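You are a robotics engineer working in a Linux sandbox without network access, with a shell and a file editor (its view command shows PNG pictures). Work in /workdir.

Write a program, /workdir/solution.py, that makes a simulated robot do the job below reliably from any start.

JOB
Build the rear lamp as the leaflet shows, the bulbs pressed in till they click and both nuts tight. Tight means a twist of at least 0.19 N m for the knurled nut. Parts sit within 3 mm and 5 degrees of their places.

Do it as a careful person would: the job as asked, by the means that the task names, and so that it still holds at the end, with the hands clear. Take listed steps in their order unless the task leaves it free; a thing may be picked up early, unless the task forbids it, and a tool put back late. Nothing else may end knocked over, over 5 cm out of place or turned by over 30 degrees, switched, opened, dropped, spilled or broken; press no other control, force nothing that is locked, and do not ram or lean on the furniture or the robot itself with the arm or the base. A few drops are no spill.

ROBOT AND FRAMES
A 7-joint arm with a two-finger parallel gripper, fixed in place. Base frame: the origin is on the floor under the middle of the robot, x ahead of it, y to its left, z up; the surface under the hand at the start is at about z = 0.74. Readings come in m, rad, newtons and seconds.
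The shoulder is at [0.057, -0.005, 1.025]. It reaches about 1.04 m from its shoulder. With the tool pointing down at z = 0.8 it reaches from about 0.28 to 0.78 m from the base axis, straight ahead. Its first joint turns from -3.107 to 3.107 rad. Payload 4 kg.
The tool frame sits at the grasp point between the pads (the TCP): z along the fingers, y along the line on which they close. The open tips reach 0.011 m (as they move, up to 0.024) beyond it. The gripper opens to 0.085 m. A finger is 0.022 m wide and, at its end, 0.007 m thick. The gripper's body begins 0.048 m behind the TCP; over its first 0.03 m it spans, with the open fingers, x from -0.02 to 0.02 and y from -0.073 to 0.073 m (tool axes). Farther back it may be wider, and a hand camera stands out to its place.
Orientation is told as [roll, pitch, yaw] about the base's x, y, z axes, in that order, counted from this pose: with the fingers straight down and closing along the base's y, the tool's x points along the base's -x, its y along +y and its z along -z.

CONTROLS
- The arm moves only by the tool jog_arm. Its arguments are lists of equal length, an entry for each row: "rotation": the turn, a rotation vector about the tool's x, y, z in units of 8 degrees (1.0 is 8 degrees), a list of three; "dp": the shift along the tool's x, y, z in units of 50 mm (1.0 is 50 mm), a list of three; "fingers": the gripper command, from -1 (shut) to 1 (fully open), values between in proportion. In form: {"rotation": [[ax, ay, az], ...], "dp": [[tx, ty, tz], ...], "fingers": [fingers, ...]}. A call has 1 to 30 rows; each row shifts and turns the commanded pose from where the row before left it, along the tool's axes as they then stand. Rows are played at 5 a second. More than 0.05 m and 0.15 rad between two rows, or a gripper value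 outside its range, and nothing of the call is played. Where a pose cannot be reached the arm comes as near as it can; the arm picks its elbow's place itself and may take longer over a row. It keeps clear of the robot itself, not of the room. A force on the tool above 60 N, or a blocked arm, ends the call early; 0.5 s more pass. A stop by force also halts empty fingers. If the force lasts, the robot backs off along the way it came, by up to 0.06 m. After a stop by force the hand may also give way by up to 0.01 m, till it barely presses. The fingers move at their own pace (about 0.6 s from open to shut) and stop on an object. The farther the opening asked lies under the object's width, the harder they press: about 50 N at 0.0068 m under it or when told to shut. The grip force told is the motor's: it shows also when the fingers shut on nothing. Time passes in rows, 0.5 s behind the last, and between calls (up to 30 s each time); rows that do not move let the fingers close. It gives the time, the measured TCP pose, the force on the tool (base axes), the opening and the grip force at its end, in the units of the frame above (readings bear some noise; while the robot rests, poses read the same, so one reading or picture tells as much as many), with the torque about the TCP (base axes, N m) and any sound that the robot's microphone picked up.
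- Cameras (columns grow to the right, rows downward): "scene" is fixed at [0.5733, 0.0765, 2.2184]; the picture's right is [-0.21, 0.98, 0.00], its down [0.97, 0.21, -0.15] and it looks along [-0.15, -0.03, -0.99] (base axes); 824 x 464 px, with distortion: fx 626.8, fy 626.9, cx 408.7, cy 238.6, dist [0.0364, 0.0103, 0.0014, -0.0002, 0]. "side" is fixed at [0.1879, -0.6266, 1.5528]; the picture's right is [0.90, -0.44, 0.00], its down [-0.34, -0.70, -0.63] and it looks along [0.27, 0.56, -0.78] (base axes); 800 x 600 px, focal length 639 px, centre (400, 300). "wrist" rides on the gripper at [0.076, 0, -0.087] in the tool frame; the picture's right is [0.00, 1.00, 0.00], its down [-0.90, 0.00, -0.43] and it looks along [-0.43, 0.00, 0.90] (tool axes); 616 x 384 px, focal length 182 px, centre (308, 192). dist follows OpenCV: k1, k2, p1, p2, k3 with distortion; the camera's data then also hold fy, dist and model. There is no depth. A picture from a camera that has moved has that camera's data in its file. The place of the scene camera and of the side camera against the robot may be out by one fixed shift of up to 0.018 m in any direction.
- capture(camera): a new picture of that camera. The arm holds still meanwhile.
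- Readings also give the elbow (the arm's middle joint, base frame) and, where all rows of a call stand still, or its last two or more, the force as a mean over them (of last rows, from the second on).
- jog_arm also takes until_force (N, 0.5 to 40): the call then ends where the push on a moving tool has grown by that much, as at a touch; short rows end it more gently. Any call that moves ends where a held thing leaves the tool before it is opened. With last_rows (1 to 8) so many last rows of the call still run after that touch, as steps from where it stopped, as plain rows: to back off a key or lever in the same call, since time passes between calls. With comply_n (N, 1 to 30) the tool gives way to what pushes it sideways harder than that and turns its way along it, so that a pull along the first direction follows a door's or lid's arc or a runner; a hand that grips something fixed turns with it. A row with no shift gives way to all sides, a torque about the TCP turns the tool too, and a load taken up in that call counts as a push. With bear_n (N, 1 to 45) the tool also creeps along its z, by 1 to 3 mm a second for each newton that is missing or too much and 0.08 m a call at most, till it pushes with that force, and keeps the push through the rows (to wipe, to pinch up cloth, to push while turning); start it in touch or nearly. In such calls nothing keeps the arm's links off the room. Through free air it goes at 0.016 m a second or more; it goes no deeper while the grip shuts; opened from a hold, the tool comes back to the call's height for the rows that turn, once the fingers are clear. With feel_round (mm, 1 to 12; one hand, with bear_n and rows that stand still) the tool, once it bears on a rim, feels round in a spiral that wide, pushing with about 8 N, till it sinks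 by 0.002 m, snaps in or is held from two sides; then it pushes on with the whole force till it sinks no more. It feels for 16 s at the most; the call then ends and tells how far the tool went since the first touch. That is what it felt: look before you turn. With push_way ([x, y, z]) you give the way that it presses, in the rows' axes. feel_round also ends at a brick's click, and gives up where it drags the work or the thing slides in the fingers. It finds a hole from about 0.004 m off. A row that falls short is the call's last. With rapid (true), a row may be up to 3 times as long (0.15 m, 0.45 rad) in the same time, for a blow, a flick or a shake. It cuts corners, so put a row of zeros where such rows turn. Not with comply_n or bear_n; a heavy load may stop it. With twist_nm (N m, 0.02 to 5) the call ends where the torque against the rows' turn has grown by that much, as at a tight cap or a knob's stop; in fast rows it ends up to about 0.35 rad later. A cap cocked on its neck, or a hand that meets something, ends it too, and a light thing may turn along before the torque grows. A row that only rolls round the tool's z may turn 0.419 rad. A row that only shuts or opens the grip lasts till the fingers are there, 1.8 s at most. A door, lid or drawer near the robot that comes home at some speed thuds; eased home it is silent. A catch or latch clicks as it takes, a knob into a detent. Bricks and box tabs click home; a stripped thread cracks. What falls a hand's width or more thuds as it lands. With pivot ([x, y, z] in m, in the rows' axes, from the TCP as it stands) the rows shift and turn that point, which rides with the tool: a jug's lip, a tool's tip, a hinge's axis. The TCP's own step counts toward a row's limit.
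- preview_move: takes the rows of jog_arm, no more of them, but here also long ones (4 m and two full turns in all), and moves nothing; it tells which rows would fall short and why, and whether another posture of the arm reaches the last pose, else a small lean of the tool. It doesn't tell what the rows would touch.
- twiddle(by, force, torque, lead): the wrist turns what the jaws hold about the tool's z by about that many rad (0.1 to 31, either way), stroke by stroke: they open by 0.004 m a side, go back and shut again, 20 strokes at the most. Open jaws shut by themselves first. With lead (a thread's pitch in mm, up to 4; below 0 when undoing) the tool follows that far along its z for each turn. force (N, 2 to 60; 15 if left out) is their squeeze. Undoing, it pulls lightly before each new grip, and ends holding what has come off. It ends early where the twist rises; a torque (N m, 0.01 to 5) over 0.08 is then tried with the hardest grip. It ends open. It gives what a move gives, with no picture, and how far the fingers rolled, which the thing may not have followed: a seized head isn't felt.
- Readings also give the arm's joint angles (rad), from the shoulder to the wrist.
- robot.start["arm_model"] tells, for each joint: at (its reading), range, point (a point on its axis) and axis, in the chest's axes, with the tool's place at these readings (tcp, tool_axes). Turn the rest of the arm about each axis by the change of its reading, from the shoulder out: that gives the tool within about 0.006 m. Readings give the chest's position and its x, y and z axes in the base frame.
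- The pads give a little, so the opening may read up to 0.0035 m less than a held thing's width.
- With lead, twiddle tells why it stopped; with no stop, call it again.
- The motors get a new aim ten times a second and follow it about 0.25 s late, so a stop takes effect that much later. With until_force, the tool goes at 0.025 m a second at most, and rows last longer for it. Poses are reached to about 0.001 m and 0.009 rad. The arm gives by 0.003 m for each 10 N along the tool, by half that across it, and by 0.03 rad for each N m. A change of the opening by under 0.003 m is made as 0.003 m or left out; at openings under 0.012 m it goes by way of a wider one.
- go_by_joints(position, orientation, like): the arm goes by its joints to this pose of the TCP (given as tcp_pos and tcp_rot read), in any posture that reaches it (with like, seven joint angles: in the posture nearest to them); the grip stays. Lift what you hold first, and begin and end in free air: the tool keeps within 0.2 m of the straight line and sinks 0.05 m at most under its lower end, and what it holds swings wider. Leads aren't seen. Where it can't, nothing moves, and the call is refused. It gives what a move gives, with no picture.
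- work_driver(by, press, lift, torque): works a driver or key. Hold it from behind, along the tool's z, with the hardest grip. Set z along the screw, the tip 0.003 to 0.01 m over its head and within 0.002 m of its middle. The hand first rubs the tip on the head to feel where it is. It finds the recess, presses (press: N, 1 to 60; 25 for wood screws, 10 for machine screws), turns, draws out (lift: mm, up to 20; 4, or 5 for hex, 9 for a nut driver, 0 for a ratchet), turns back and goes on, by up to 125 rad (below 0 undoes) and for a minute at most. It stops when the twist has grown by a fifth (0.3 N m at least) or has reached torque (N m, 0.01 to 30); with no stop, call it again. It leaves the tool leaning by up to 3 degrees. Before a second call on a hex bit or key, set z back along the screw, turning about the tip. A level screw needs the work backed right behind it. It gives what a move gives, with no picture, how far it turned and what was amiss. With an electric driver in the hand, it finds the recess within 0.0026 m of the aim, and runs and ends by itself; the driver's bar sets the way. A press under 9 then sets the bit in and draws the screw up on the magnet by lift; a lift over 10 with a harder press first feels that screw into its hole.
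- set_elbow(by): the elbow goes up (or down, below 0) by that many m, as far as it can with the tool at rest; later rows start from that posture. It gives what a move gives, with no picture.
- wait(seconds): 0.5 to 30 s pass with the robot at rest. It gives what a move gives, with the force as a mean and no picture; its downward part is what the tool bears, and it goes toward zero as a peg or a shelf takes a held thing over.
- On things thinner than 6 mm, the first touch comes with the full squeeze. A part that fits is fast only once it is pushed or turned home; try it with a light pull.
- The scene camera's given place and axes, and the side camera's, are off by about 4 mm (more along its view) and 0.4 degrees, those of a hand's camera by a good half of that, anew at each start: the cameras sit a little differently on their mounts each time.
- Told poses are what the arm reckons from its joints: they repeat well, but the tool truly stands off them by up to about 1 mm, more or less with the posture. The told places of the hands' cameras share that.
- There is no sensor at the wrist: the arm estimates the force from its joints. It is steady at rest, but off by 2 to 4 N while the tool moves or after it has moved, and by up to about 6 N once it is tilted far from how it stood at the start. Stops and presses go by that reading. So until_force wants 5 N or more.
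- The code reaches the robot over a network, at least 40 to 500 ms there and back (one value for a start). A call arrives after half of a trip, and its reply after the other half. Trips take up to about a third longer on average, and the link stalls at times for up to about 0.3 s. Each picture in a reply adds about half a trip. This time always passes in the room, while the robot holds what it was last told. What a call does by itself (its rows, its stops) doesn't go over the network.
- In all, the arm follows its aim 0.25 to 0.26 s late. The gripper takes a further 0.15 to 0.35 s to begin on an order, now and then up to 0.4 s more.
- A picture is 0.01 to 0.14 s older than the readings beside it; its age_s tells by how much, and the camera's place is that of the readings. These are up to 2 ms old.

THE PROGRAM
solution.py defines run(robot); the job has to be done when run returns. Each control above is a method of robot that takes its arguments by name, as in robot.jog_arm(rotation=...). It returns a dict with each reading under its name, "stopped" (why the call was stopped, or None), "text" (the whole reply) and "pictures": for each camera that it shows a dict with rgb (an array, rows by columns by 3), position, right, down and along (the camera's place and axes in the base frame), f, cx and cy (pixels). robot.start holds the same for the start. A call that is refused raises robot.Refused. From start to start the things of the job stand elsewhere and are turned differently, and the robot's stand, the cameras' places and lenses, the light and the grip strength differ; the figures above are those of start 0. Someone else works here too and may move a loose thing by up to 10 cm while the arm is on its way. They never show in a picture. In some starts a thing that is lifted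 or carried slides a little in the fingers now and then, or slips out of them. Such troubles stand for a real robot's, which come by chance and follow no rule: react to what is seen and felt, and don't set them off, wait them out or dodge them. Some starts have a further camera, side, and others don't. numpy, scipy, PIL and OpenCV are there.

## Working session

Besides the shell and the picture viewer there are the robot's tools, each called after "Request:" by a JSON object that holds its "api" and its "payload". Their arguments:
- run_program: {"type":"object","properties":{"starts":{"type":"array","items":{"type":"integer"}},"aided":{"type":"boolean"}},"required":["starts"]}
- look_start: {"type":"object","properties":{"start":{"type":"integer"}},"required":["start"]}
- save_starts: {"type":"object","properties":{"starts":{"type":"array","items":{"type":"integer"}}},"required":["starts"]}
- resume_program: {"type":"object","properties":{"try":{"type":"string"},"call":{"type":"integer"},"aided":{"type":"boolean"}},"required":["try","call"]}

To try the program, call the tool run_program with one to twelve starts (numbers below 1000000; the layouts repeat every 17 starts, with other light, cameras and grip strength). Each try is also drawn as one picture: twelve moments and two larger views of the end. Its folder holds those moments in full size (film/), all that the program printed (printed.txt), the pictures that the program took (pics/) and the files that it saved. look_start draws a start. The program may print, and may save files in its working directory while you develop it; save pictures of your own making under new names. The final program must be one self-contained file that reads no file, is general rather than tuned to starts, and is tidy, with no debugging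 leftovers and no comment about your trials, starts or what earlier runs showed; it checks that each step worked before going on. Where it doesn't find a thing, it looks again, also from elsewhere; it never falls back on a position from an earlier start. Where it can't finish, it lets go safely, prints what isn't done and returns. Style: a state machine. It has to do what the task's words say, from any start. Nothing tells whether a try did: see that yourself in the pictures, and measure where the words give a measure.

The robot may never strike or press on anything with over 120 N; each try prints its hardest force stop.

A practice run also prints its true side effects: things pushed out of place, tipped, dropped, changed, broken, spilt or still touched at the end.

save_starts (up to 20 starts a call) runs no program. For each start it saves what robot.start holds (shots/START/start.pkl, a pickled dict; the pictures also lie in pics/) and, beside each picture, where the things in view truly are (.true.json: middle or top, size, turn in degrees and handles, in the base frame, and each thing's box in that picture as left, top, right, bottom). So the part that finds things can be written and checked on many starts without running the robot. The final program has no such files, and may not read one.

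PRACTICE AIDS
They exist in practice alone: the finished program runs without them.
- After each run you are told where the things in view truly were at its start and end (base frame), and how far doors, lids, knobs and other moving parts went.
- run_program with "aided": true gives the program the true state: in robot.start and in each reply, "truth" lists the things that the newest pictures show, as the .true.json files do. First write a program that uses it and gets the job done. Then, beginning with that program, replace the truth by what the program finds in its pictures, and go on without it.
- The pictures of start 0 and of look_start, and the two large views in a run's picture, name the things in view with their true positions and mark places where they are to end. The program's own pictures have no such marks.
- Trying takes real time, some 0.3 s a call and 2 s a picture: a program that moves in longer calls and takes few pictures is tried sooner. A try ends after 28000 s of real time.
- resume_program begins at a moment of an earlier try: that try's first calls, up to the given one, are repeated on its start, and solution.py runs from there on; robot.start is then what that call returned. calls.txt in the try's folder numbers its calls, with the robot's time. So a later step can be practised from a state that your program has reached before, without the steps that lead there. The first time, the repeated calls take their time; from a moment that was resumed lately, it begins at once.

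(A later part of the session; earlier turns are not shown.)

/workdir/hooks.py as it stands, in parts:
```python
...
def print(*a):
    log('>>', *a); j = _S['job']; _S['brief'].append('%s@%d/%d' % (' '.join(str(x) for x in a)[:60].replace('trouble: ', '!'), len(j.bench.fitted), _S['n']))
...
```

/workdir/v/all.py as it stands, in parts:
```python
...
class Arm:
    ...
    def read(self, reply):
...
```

View /workdir/v/a.png

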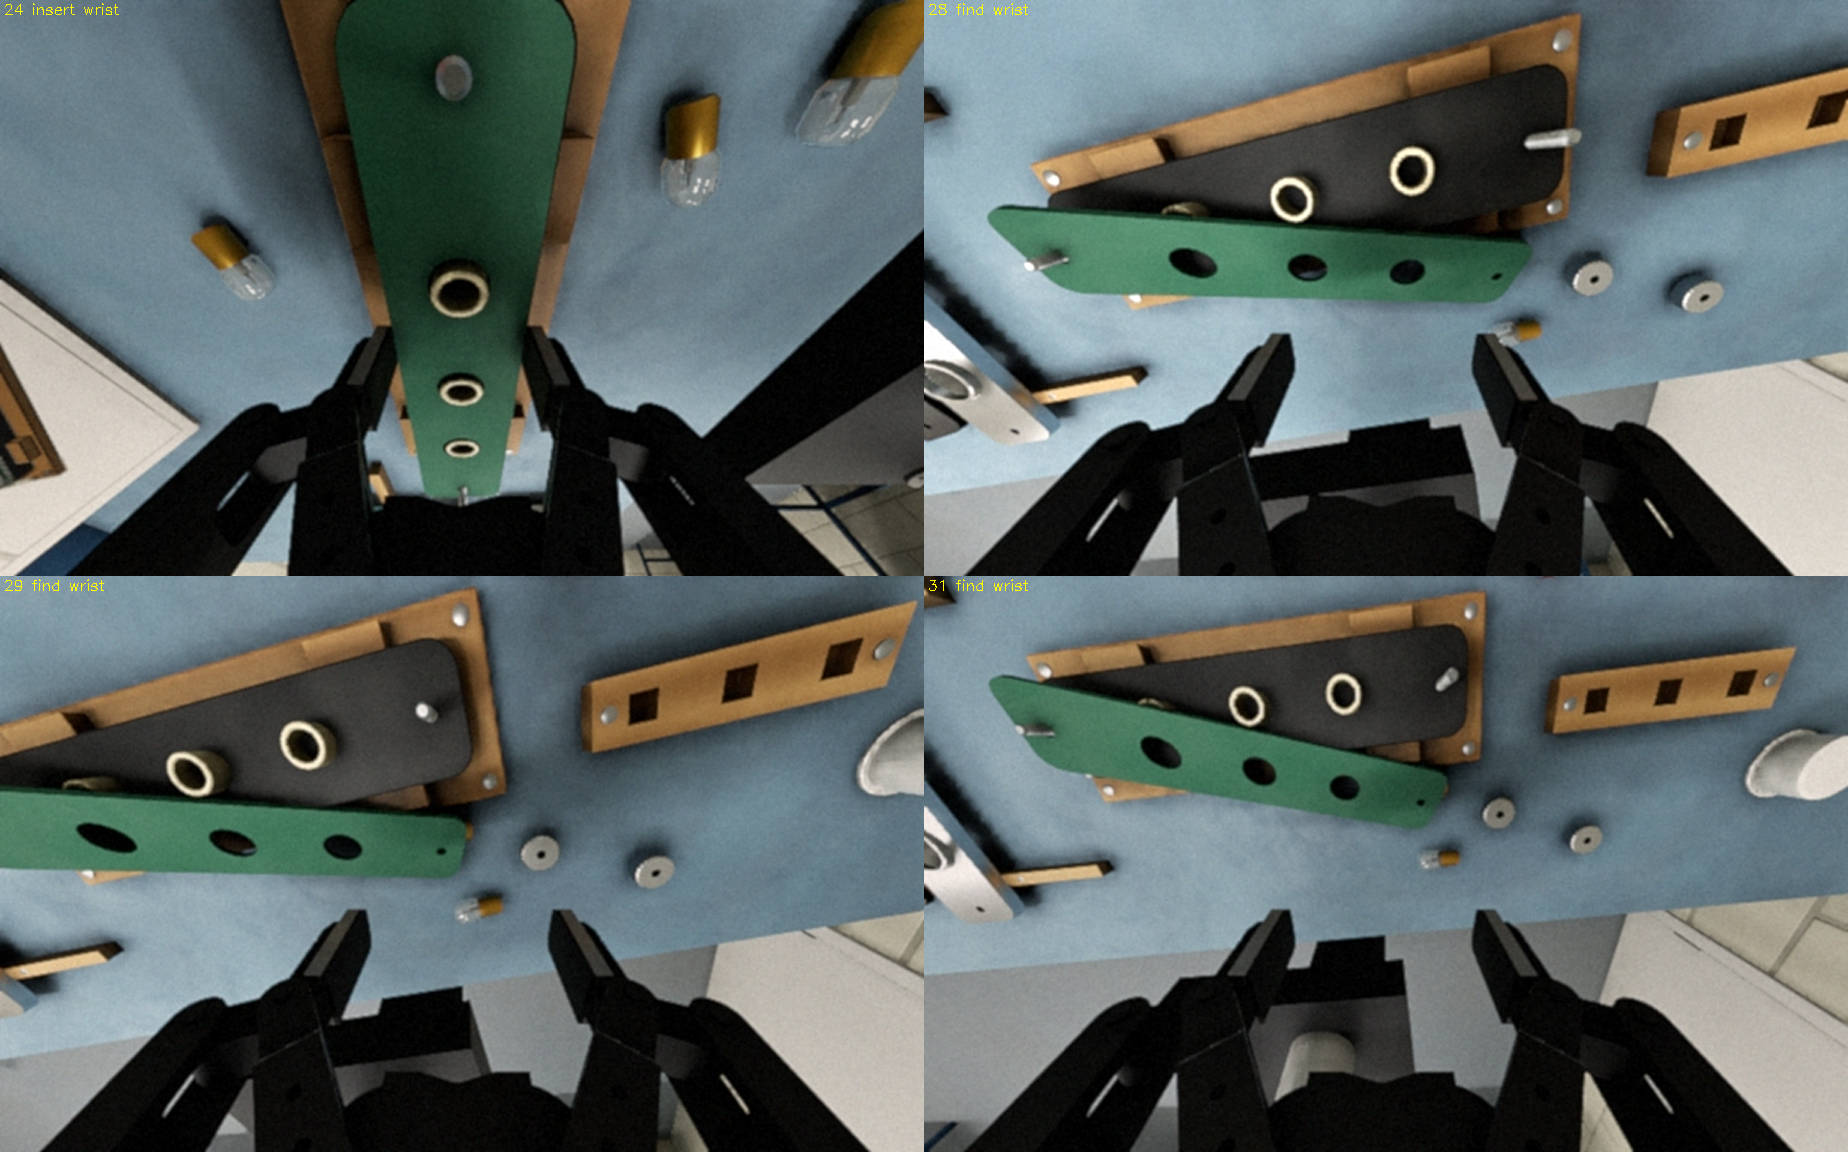

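```bash
cd /workdir; cat > t67.py <<'E'
import glob,re
rows=[]
for f in sorted(glob.glob('runs/0[123]*/log.txt')):
    t=open(f).read(); blocks=re.split(r'(?m)^(?=\[)',t)
    for i,b in enumerate(blocks):
        m=re.match(r'\[insert\] step (\d+) call (\d+)',b)
        if m and int(m[1]) in (0,1,8):
            h=re.findall(r'height ([-\d.]+) \(enough ([\d.]+)',b)
            if len(h)<2: continue
            held=re.findall(r'now (\[.*?\]|None) ([\d.]+|None) (SLID)? ?TRUE (\[.*?\]|None) (\S+)',b)
            nxt=blocks[i+1].split(']')[0][1:] if i+1<len(blocks) else ''
            rows.append((f.split('/')[1],int(m[1]),int(m[2]),float(h[-1][0]),float(h[-1][1]),held[-1] if held else None,nxt,'>> ' in ''.join(blocks[i+1:i+2])))
import numpy as np
for s in (0,1,8):
    R=[r for r in rows if r[1]==s]; print('step',s,len(R),np.percentile([r[3] for r in R],[5,50,80,90,95]))
    for r in R:
        if r[3]>r[4]-3 or r[7]: print('  ',r)
E
python t67.py
```

```text
step 0 107 [ 3.1   4.2  34.78 36.7  37.14]
   ('028_start51', 0, 53, 36.8, 8.0, ('[0.6 0.1 1.2]', '0.8', '', '[-0.6 -1.1  0.2]', '1'), 'bring', False)
   ('028_start51', 0, 68, 36.8, 8.0, ('[0.7 0.1 1.3]', '0.5', '', '[-0.4 -0.7  0. ]', '1'), 'bring', False)
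   ('028_start54', 0, 56, 36.6, 8.0, ('[ 1.1 -0.  -0.4]', '0.3', '', '[ 1.   1.6 -0.1]', '1'), 'bring', False)
   ('028_start54', 0, 71, 37.2, 8.0, ('[ 1.1 -0.  -0.4]', '0.1', '', '[0.9 2.2 0.5]', '0'), 'bring', False)
   ('028_start54', 0, 86, 36.7, 8.0, ('[ 0.9 -0.  -0.3]', '0.4', '', '[0.5 1.1 0.3]', '1'), 'bring', False)
   ('028_start54', 0, 101, 37.3, 8.0, ('[ 1.  -0.  -0.4]', '0.2', '', '[ 1.2  1.7 -0. ]', '0'), 'bring', False)
   ('028_start54', 0, 116, 36.7, 8.0, ('[ 1.  -0.  -0.5]', '0.1', '', '[0.7 1.8 0. ]', '0'), 'bring', False)
   ('028_start54', 0, 131, 34.7, 8.0, ('[ 1.   0.  -0.3]', '0.2', '', '[0.6 1.  0.6]', '0'), 'bring', False)
   ('028_start54', 0, 146, 37.5, 8.0, ('[ 1.  -0.  -0.4]', '0.3', '', '[1.1 1.2 0.6]', '1'), 'bring', True)
   ('028_start61', 0, 53, 37.0, 8.0, ('[ 0.3  0.1 -0.1]', '0.2', '', '[-0.6  0.7  0.3]', '0'), 'bring', False)
   ('028_start61', 0, 68, 36.9, 8.0, ('[ 0.2  0.1 -0. ]', '0.4', '', '[-0.7 -0.1  0.4]', '0'), 'bring', False)
   ('028_start67', 0, 52, 6.6, 8.0, ('[-0.3  0.1 -1.1]', '1.0', 'SLID', '[-1.  -0.4 -0.4]', '1'), 'check', False)
   ('029_start77', 0, 95, 5.4, 8.0, ('[-0.7 -0.4 -0. ]', '0.3', '', '[-0.8 -0.3  1.2]', '0'), 'check', False)
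   ('029_start79', 0, 88, 5.9, 8.0, ('[-0.2 -0.  -0.3]', '0.3', '', '[0.4 1.3 0.6]', '3'), 'check', False)
   ('029_start82', 0, 57, 37.2, 8.0, ('[ 1.4 -0.  -0.1]', '0.2', '', '[1.  1.5 0.8]', '0'), 'bring', False)
   ('029_start82', 0, 72, 34.8, 8.0, ('[ 1.4 -0.  -0. ]', '0.3', '', '[ 2.3 -1.   0.9]', '0'), 'bring', False)
   ('029_start82', 0, 87, 35.7, 8.0, ('[1.1 0.  0. ]', '1.0', '', '[0.8 1.2 0.4]', '1'), 'bring', False)
   ('029_start82', 0, 102, 37.3, 8.0, ('[ 1.1 -0.   0.1]', '0.3', '', '[ 2.2 -0.9  0.5]', '0'), 'bring', False)
   ('029_start82', 0, 117, 36.4, 8.0, ('[ 1.5 -0.  -0.5]', '0.2', '', '[0.6 1.5 0.3]', '0'), 'bring', False)
   ('029_start82', 0, 132, 37.7, 8.0, ('[ 1.5 -0.  -0.5]', '0.4', '', '[0.7 1.2 1. ]', '0'), 'bring', False)
   ('029_start82', 0, 147, 5.3, 8.0, ('[ 1.5  0.  -0.5]', '0.4', '', '[0.7 1.4 0.9]', '0'), 'check', False)
   ('029_start83', 0, 60, 35.7, 8.0, ('[ 0.5  0.1 -0.1]', '0.1', '', '[0.4 1.3 0. ]', '0'), 'bring', False)
   ('031_start94', 0, 94, 6.6, 8.0, ('[-1.4  0.3 -0.6]', '0.3', '', '[-1.6  1.7  0.1]', '3'), 'check', False)
   ('032_start103', 0, 60, 35.9, 8.0, ('[-0.6  0.   0.2]', '0.1', '', '[-1.5 -1.   0.9]', '0'), 'bring', False)
   ('036_start110', 0, 60, 5.4, 8.0, ('[-0.2  0.1 -0.4]', '0.3', '', '[-1.2  1.   1.3]', '0'), 'check', False)
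   ('036_start111', 0, 64, 6.0, 8.0, ('[ 0.6 -0.1 -0. ]', '0.3', '', '[ 1.1 -0.5  0.5]', '1'), 'check', False)
   ('037_start1003', 0, 57, 35.5, 8.0, ('[ 0.9  0.1 -0.3]', '0.1', '', '[ 1.2 -0.8  0.3]', '1'), 'bring', False)
   ('037_start1004', 0, 64, 36.3, 8.0, ('[-0.5 -0.   0.2]', '0.3', '', '[-1.8 -1.   0.6]', '0'), 'bring', False)
   ('037_start1004', 0, 79, 36.1, 8.0, ('[-0.5 -0.   0.2]', '0.7', '', '[-1.9 -1.3  0.2]', '1'), 'bring', False)
   ('037_start1005', 0, 58, 32.6, 8.0, ('[-0.8  0.1 -0.1]', '5.9', 'SLID', '[-0.5 -0.4  0.1]', '6'), 'bring', False)
   ('037_start1005', 0, 74, 34.9, 8.0, ('[-0.7  0.1 -0.2]', '1.4', 'SLID', '[-0.  -0.5  0.1]', '2'), 'bring', False)
   ('037_start1005', 0, 86, 7.4, 8.0, ('[-0.8  0.1  0.4]', '1.4', '', '[-0.2 -0.6 -0.3]', '0'), 'check', False)
   ('037_start1012', 0, 80, 13.4, 8.0, ('[-1.   0.3 -2.3]', '2.5', 'SLID', '[-2.3  0.2 -1.3]', '2'), 'bring', True)
step 1 88 [ 4.5    5.3    5.86   6.3   14.755]
   ('028_start51', 1, 118, 15.7, 10.0, ('[-1.   0.2  3.9]', '0.1', '', '[-2.3 -1.2  4.2]', '0'), 'bring', False)
   ('028_start51', 1, 134, 37.3, 10.0, ('[-1.   0.2  3.8]', '0.3', '', '[-2.7 -0.4  4.6]', '0'), 'bring', False)
   ('028_start61', 1, 118, 7.1, 10.0, ('[ 1.3 -0.1 -0.8]', '0.5', 'SLID', '[2.9 0.  2.6]', '0'), 'check', False)
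   ('028_start66', 1, 92, 35.5, 10.0, ('[-0.1 -0.  -0.7]', '0.2', '', '[-1.3  0.6  0.1]', '0'), 'bring', False)
   ('029_start82', 1, 192, 35.5, 10.0, ('[-0.9  0.  -0.2]', '0.4', '', '[-0.4 -1.1  0.9]', '1'), 'bring', False)
   ('031_start94', 1, 141, 13.0, 10.0, ('[-0.5  0.1 -0.5]', '0.1', '', '[-1.4  1.5  0.1]', '0'), 'bring', False)
   ('037_start1002', 1, 95, 36.7, 10.0, ('[ 0.2  0.  -0.1]', '0.3', '', '[-0.9 -0.5  0.5]', '0'), 'bring', False)
step 8 114 [17.2  18.2  40.44 46.17 48.86]
   ('020_start15', 8, 710, 51.6, 25.0, ('[-0.2  0.1 -1.2]', '1.5', 'SLID', '[-0.1  0.1 -1.6]', '2'), 'bring', False)
   ('020_start15', 8, 725, 45.2, 25.0, ('[-0.3  0.1 -1.1]', '0.4', '', '[-0.4  0.8 -1.5]', '1'), 'bring', False)
   ('028_start51', 8, 498, 45.3, 25.0, ('[-0.9  0.2  1.8]', '0.3', '', '[-2.4 -1.2  2.5]', '0'), 'bring', False)
   ('028_start51', 8, 513, 45.5, 25.0, ('[-0.9  0.2  1.8]', '0.3', '', '[-2.2 -1.   2.4]', '0'), 'bring', False)
   ('028_start53', 8, 437, 45.6, 25.0, ('[-0.2  0.1  2.3]', '0.2', '', '[-1.   0.   2.9]', '0'), 'bring', False)
   ('028_start53', 8, 452, 37.2, 25.0, ('[-0.5  0.2  2.1]', '0.2', '', '[-1.7  0.6  2.6]', '0'), 'bring', False)
   ('029_start80', 8, 946, 45.7, 25.0, ('[0.1 0.1 0.4]', '0.2', '', '[ 8.8 -1.1 -0.2]', '0'), 'bring', False)
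   ('029_start80', 8, 961, 46.1, 25.0, ('[0.4 0.1 0.3]', '0.2', '', '[9.7 0.9 0.3]', '0'), 'bring', False)
   ('029_start80', 8, 976, 46.1, 25.0, ('[ 0.4  0.  -0.6]', '0.1', '', '[ 9.4  0.5 -0.5]', '1'), 'bring', False)
   ('029_start80', 8, 991, 46.2, 25.0, ('[0.9 0.1 0.2]', '0.6', 'SLID', '[ 8.6 -0.6 -0.8]', '1'), 'bring', False)
   ('029_start80', 8, 1006, 46.6, 25.0, ('[1.3 0.2 0.1]', '0.7', '', '[ 8.5 -0.4 -0.9]', '1'), 'bring', False)
   ('029_start80', 8, 1021, 46.4, 25.0, ('[0.7 0.2 0.1]', '0.7', '', '[ 8.5 -0.5 -0.8]', '1'), 'bring', False)
   ('029_start80', 8, 1036, 48.3, 25.0, ('[-0.3 -0.  -1.3]', '0.8', '', '[ 8.6 -0.2 -1.9]', '1'), 'bring', False)
   ('029_start80', 8, 1051, 47.9, 25.0, ('[-0.1 -0.  -1.1]', '0.8', '', '[ 8.4 -0.8 -2.1]', '1'), 'bring', False)
   ('029_start80', 8, 1066, 45.9, 25.0, ('[ 0.4 -0.  -1.2]', '0.2', '', '[ 9.7  1.1 -1.3]', '1'), 'bring', False)
   ('029_start80', 8, 1081, 46.3, 25.0, ('None', 'None', '', '[ 8.7 -0.6 -0.2]', '0'), 'bring', False)
   ('029_start80', 8, 1096, 46.0, 25.0, ('[ 0.4 -0.   2.6]', '0.2', '', '[9.  0.4 1.9]', '1'), 'bring', True)
   ('029_start80', 8, 1136, 44.4, 25.0, ('[-0.7  0.  -0.6]', '0.1', '', '[-0.3  0.5 -0.1]', '0'), 'bring', False)
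   ('031_start94', 8, 515, 37.3, 25.0, ('[-0.8 -0.  -0.2]', '0.1', '', '[-1.   1.6  0.3]', '0'), 'bring', False)
   ('031_start94', 8, 531, 36.3, 25.0, ('[-0.8 -0.  -0.2]', '0.2', '', '[-0.9  1.4  0.4]', '0'), 'bring', False)
   ('032_start97', 8, 494, 37.5, 25.0, ('[1.  0.1 1.4]', '2.6', 'SLID', '[ 0.9 -0.4  1.1]', '2'), 'bring', False)
   ('036_start107', 8, 444, 36.8, 25.0, ('[ 1.6 -0.   5.4]', '5.0', 'SLID', '[0.2 1.  5.7]', '5'), 'bring', False)
   ('036_start107', 8, 460, 45.4, 25.0, ('[1.5 0.  5.4]', '0.3', '', '[0.4 0.7 6.5]', '0'), 'bring', False)
   ('036_start110', 8, 433, 50.5, 25.0, ('[ 0.3  0.1 -0.3]', '0.1', '', '[ 0.8 -1.1  0.4]', '0'), 'bring', False)
   ('036_start110', 8, 448, 49.9, 25.0, ('[ 0.3  0.  -0.3]', '0.1', '', '[ 1.2 -0.1 -0.1]', '0'), 'bring', False)
   ('036_start110', 8, 463, 50.1, 25.0, ('[ 0.3  0.1 -0.2]', '0.3', '', '[ 1.  -0.1 -0.1]', '0'), 'bring', False)
   ('036_start110', 8, 478, 50.1, 25.0, ('[ 0.4  0.  -0.6]', '0.3', '', '[ 1.  -0.3  0.7]', '1'), 'bring', False)
   ('036_start110', 8, 493, 50.3, 25.0, ('[ 0.4  0.  -0.6]', '0.2', '', '[ 0.5 -0.8  1.3]', '1'), 'bring', False)
   ('036_start114', 8, 443, 36.8, 25.0, ('[-0.3  0.   0.1]', '0.5', '', '[-1.4  0.4  0.9]', '0'), 'bring', False)
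   ('037_start1003', 8, 481, 36.2, 25.0, ('[-0.9  0.  -2.3]', '4.4', 'SLID', '[-0.1 -0.4 -2.4]', '5'), 'bring', False)
   ('037_start1003', 8, 497, 36.7, 25.0, ('[-0.4  0.  -4.8]', '4.5', 'SLID', '[ 0.1  0.8 -4.8]', '5'), 'bring', False)
   ('037_start1004', 8, 484, 36.9, 25.0, ('[ 0.7 -0.   2.9]', '4.8', 'SLID', '[1.4 0.3 3.3]', '4'), 'bring', False)
   ('037_start1006', 8, 435, 36.4, 25.0, ('[ 0.5 -0.1  2.5]', '4.5', 'SLID', '[ 1.2 -0.4  2.3]', '4'), 'bring', False)
   ('037_start1006', 8, 451, 35.8, 25.0, ('[ 0.8 -0.   4.7]', '4.4', 'SLID', '[ 1.1 -0.5  4.4]', '4'), 'bring', False)
   ('037_start1006', 8, 467, 36.8, 25.0, ('[ 0.8 -0.   4.3]', '0.7', '', '[ 1.5 -0.9  5.3]', '1'), 'bring', False)
   ('037_start1006', 8, 483, 37.8, 25.0, ('[ 0.8 -0.   4.3]', '0.3', '', '[ 1.7 -0.4  5.1]', '0'), 'bring', False)
```

```bash
cd /workdir; cat > solution.py <<'E'
import numpy as np
def run(robot):
    s=robot.start
    f=-1
    def show(r,tag):
        t=robot.capture(camera='wrist')['truth']
        print(tag,r['tcp_pos'],r['wrist_force'],r['torque'],[(x['centre'],x['tilt']) for x in t if 'gask' in x['name']])
    show(s,'start')
    for k in range(6):
        r=robot.jog_arm(rotation=[[0,0,0]],dp=[[0,0,-0.005/0.05]],fingers=[f]); show(r,k)
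E
sed -n 80,89p runs/037_start1012/calls.txt
```

```text
80 147.4 s jog_arm
81 150.1 s jog_arm
82 152.7 s jog_arm
83 153.6 s jog_arm
84 153.7 s capture
85 155.9 s jog_arm
86 157.5 s jog_arm
87 158.3 s jog_arm
88 159.6 s jog_arm
89 161.2 s wait
```

Request:
{"api": "resume_program", "payload": {"try": "037_start1012", "call": 85, "aided": true}}

```text
start 1012: the program ran to its end; ended at 161 s after 13 calls; force stops 0; side effects: ws gasket is still touched; picture: runs/040_start1012/film.png
truly, at the start (base frame, m): lamp gasket middle [0.565, 0.164, 0.755], turned -13.0 degrees; lamp reflector middle [0.48, 0.27, 0.762], turned 0.0 degrees; amber lens middle [0.556, -0.438, 0.756], turned 45.0 degrees; red lens middle [0.573, -0.256, 0.756], turned 145.0 degrees; white lens middle [0.406, -0.466, 0.756], turned 104.0 degrees; lamp bezel middle [0.498, 0.367, 0.757], turned 8.0 degrees; lamp bulb middle [0.353, -0.174, 0.749], turned -24.0 degrees; lamp bulb middle [0.6, -0.104, 0.749], turned -2.0 degrees; lamp bulb middle [0.4, -0.151, 0.749], turned -3.0 degrees; knurled nut middle [0.393, -0.226, 0.748], turned -42.0 degrees; knurled nut middle [0.36, -0.305, 0.748], turned 138.0 degrees
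truly, at the end (base frame, m): lamp gasket middle [0.49, -0.045, 0.826], turned -90.0 degrees; lamp reflector middle [0.48, 0.27, 0.762], turned 0.0 degrees; amber lens middle [0.556, -0.438, 0.756], turned 45.0 degrees; red lens middle [0.573, -0.256, 0.756], turned 145.0 degrees; white lens middle [0.406, -0.466, 0.756], turned 104.0 degrees; lamp bezel middle [0.498, 0.367, 0.757], turned 8.0 degrees; lamp bulb middle [0.353, -0.174, 0.749], turned -24.0 degrees; lamp bulb middle [0.6, -0.104, 0.749], turned -2.0 degrees; lamp bulb middle [0.4, -0.151, 0.749], turned -3.0 degrees; knurled nut middle [0.393, -0.226, 0.748], turned -42.0 degrees; knurled nut middle [0.36, -0.305, 0.748], turned 138.0 degrees; leaflet middle [0.833, -0.139, 0.873], turned -85.0 degrees
start [0.4902, -0.0833, 0.8315] [-1.6, 6.6, -2.0] [0.15, -0.16, -0.26] [([0.49, -0.049, 0.806], 9)]
0 [0.4905, -0.0826, 0.8362] [-1.9, 8.0, -3.1] [0.44, -0.25, -0.07] [([0.49, -0.049, 0.809], 10)]
1 [0.49, -0.0818, 0.841] [-0.3, 11.3, -4.7] [0.13, -0.05, -0.01] [([0.49, -0.048, 0.813], 12)]
2 [0.4899, -0.0809, 0.8448] [0.8, 14.2, -6.2] [0.41, -0.14, -0.19] [([0.49, -0.047, 0.816], 13)]
3 [0.4902, -0.0799, 0.8492] [0.0, 16.7, -7.0] [0.32, -0.27, -0.31] [([0.49, -0.046, 0.819], 15)]
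4 [0.4901, -0.0789, 0.8529] [0.7, 19.2, -8.3] [0.44, -0.05, -0.42] [([0.49, -0.046, 0.822], 16)]
5 [0.4898, -0.0777, 0.8575] [1.1, 21.7, -9.4] [0.78, -0.22, -0.61] [([0.49, -0.045, 0.826], 17)]
```

```bash
cd /workdir; cat > solution.py <<'E'
import numpy as np
def run(robot):
    s=robot.start
    def show(r,tag):
        t=robot.capture(camera='wrist')['truth']
        print(tag,r['tcp_pos'],r['wrist_force'],r['torque'],[(x['centre'],x['tilt']) for x in t if 'gask' in x['name']])
    show(s,'start')
    r=robot.jog_arm(rotation=[[0,0,0]],dp=[[0,0,0]],fingers=[2*0.07/0.085-1]); show(r,'open')
    r=robot.jog_arm(rotation=[[0,0,0]]*3,dp=[[0,0,-0.4]]*3,fingers=[2*0.07/0.085-1]*3); show(r,'up')
E
```

```text
(no output)
```

Request:
{"api": "resume_program", "payload": {"try": "037_start1012", "call": 84, "aided": true}}

```text
start 1012: the program ran to its end; ended at 156 s after 5 calls; force stops 0; side effects: none; picture: runs/041_start1012/film.png
truly, at the start (base frame, m): lamp gasket middle [0.565, 0.164, 0.755], turned -13.0 degrees; lamp reflector middle [0.48, 0.27, 0.762], turned 0.0 degrees; amber lens middle [0.556, -0.438, 0.756], turned 45.0 degrees; red lens middle [0.573, -0.256, 0.756], turned 145.0 degrees; white lens middle [0.406, -0.466, 0.756], turned 104.0 degrees; lamp bezel middle [0.498, 0.367, 0.757], turned 8.0 degrees; lamp bulb middle [0.353, -0.174, 0.749], turned -24.0 degrees; lamp bulb middle [0.6, -0.104, 0.749], turned -2.0 degrees; lamp bulb middle [0.4, -0.151, 0.749], turned -3.0 degrees; knurled nut middle [0.393, -0.226, 0.748], turned -42.0 degrees; knurled nut middle [0.36, -0.305, 0.748], turned 138.0 degrees
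truly, at the end (base frame, m): lamp gasket middle [0.49, -0.051, 0.774], turned -90.0 degrees; lamp reflector middle [0.48, 0.27, 0.762], turned 0.0 degrees; amber lens middle [0.556, -0.438, 0.756], turned 45.0 degrees; red lens middle [0.573, -0.256, 0.756], turned 145.0 degrees; white lens middle [0.406, -0.466, 0.756], turned 104.0 degrees; lamp bezel middle [0.498, 0.367, 0.757], turned 8.0 degrees; lamp bulb middle [0.353, -0.174, 0.749], turned -24.0 degrees; lamp bulb middle [0.6, -0.104, 0.749], turned -2.0 degrees; lamp bulb middle [0.4, -0.151, 0.749], turned -3.0 degrees; knurled nut middle [0.393, -0.226, 0.748], turned -42.0 degrees; knurled nut middle [0.36, -0.305, 0.748], turned 138.0 degrees; leaflet middle [0.833, -0.139, 0.873], turned -85.0 degrees
start [0.4907, -0.0854, 0.799] [-1.0, 3.7, -0.4] [-0.14, 0.01, 0.08] [([0.491, -0.051, 0.781], 2)]
open [0.4902, -0.0865, 0.7993] [-0.3, 1.6, 1.1] [-0.2, 0.11, 0.02] [([0.49, -0.051, 0.774], 0)]
up [0.4902, -0.098, 0.8585] [-1.2, 0.9, 0.6] [0.0, 0.12, 0.05] [([0.49, -0.051, 0.774], 0)]
```

```bash
cd /workdir; cat > t68.py <<'E'
import glob,re,numpy as np
E=[];H=[]
for f in sorted(glob.glob('runs/0[23]*/log.txt')):
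    blocks=re.split(r'(?m)^(?=\[)',open(f).read())
    for i,b in enumerate(blocks):
        m=re.match(r'\[bring\] step ([567]) ',b)
        if m:
            for now,tru in re.findall(r'now \[(.*?)\] [\d.]+ (?:SLID)? ?TRUE \[(.*?)\]',b):
                E.append(np.array(tru.split(),float)-np.array(now.split(),float))
        m=re.match(r'\[insert\] step ([567]) ',b)
        if m:
            h=re.findall(r'height ([-\d.]+) ',b)
            if len(h)>=2: H.append(float(h[-1]))
E=np.array(E);print(len(E));print(np.percentile(E,[0,1,5,25,50,75,95,99,100],axis=0).round(1))
print(len(H),np.percentile(H,[0,1,5,25,50,75,95,99,100]).round(1), sorted(H)[-10:])
E
python t68.py; cat ed.py
```

```text
291
[[-3.4 -1.7 -4.7]
 [-2.8 -1.5 -3.5]
 [-1.9 -1.4 -1.2]
 [-1.1 -0.7 -0.2]
 [-0.2 -0.1  0.5]
 [ 0.5  0.5  1. ]
 [ 1.8  1.   2.3]
 [ 3.1  1.4  2.8]
 [ 3.6  1.7  3.6]]
263 [10.8 11.3 12.5 14.1 14.7 15.4 20.2 21.9 23.1] [20.9, 21.1, 21.1, 21.3, 21.3, 21.5, 21.6, 22.4, 22.8, 23.1]
def sub(f,a,b):
    f='/workdir/src/'+f if '/' not in f else f
    s=open(f).read(); assert s.count(a)==1,(f,a,s.count(a)); open(f,'w').write(s.replace(a,b))
def cut(f,a,b,new):
    f='/workdir/src/'+f if '/' not in f else f
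    s=open(f).read(); i=s.index(a); j=s.index(b,i+1) if b else len(s); open(f,'w').write(s[:i]+new+s[j:])
```

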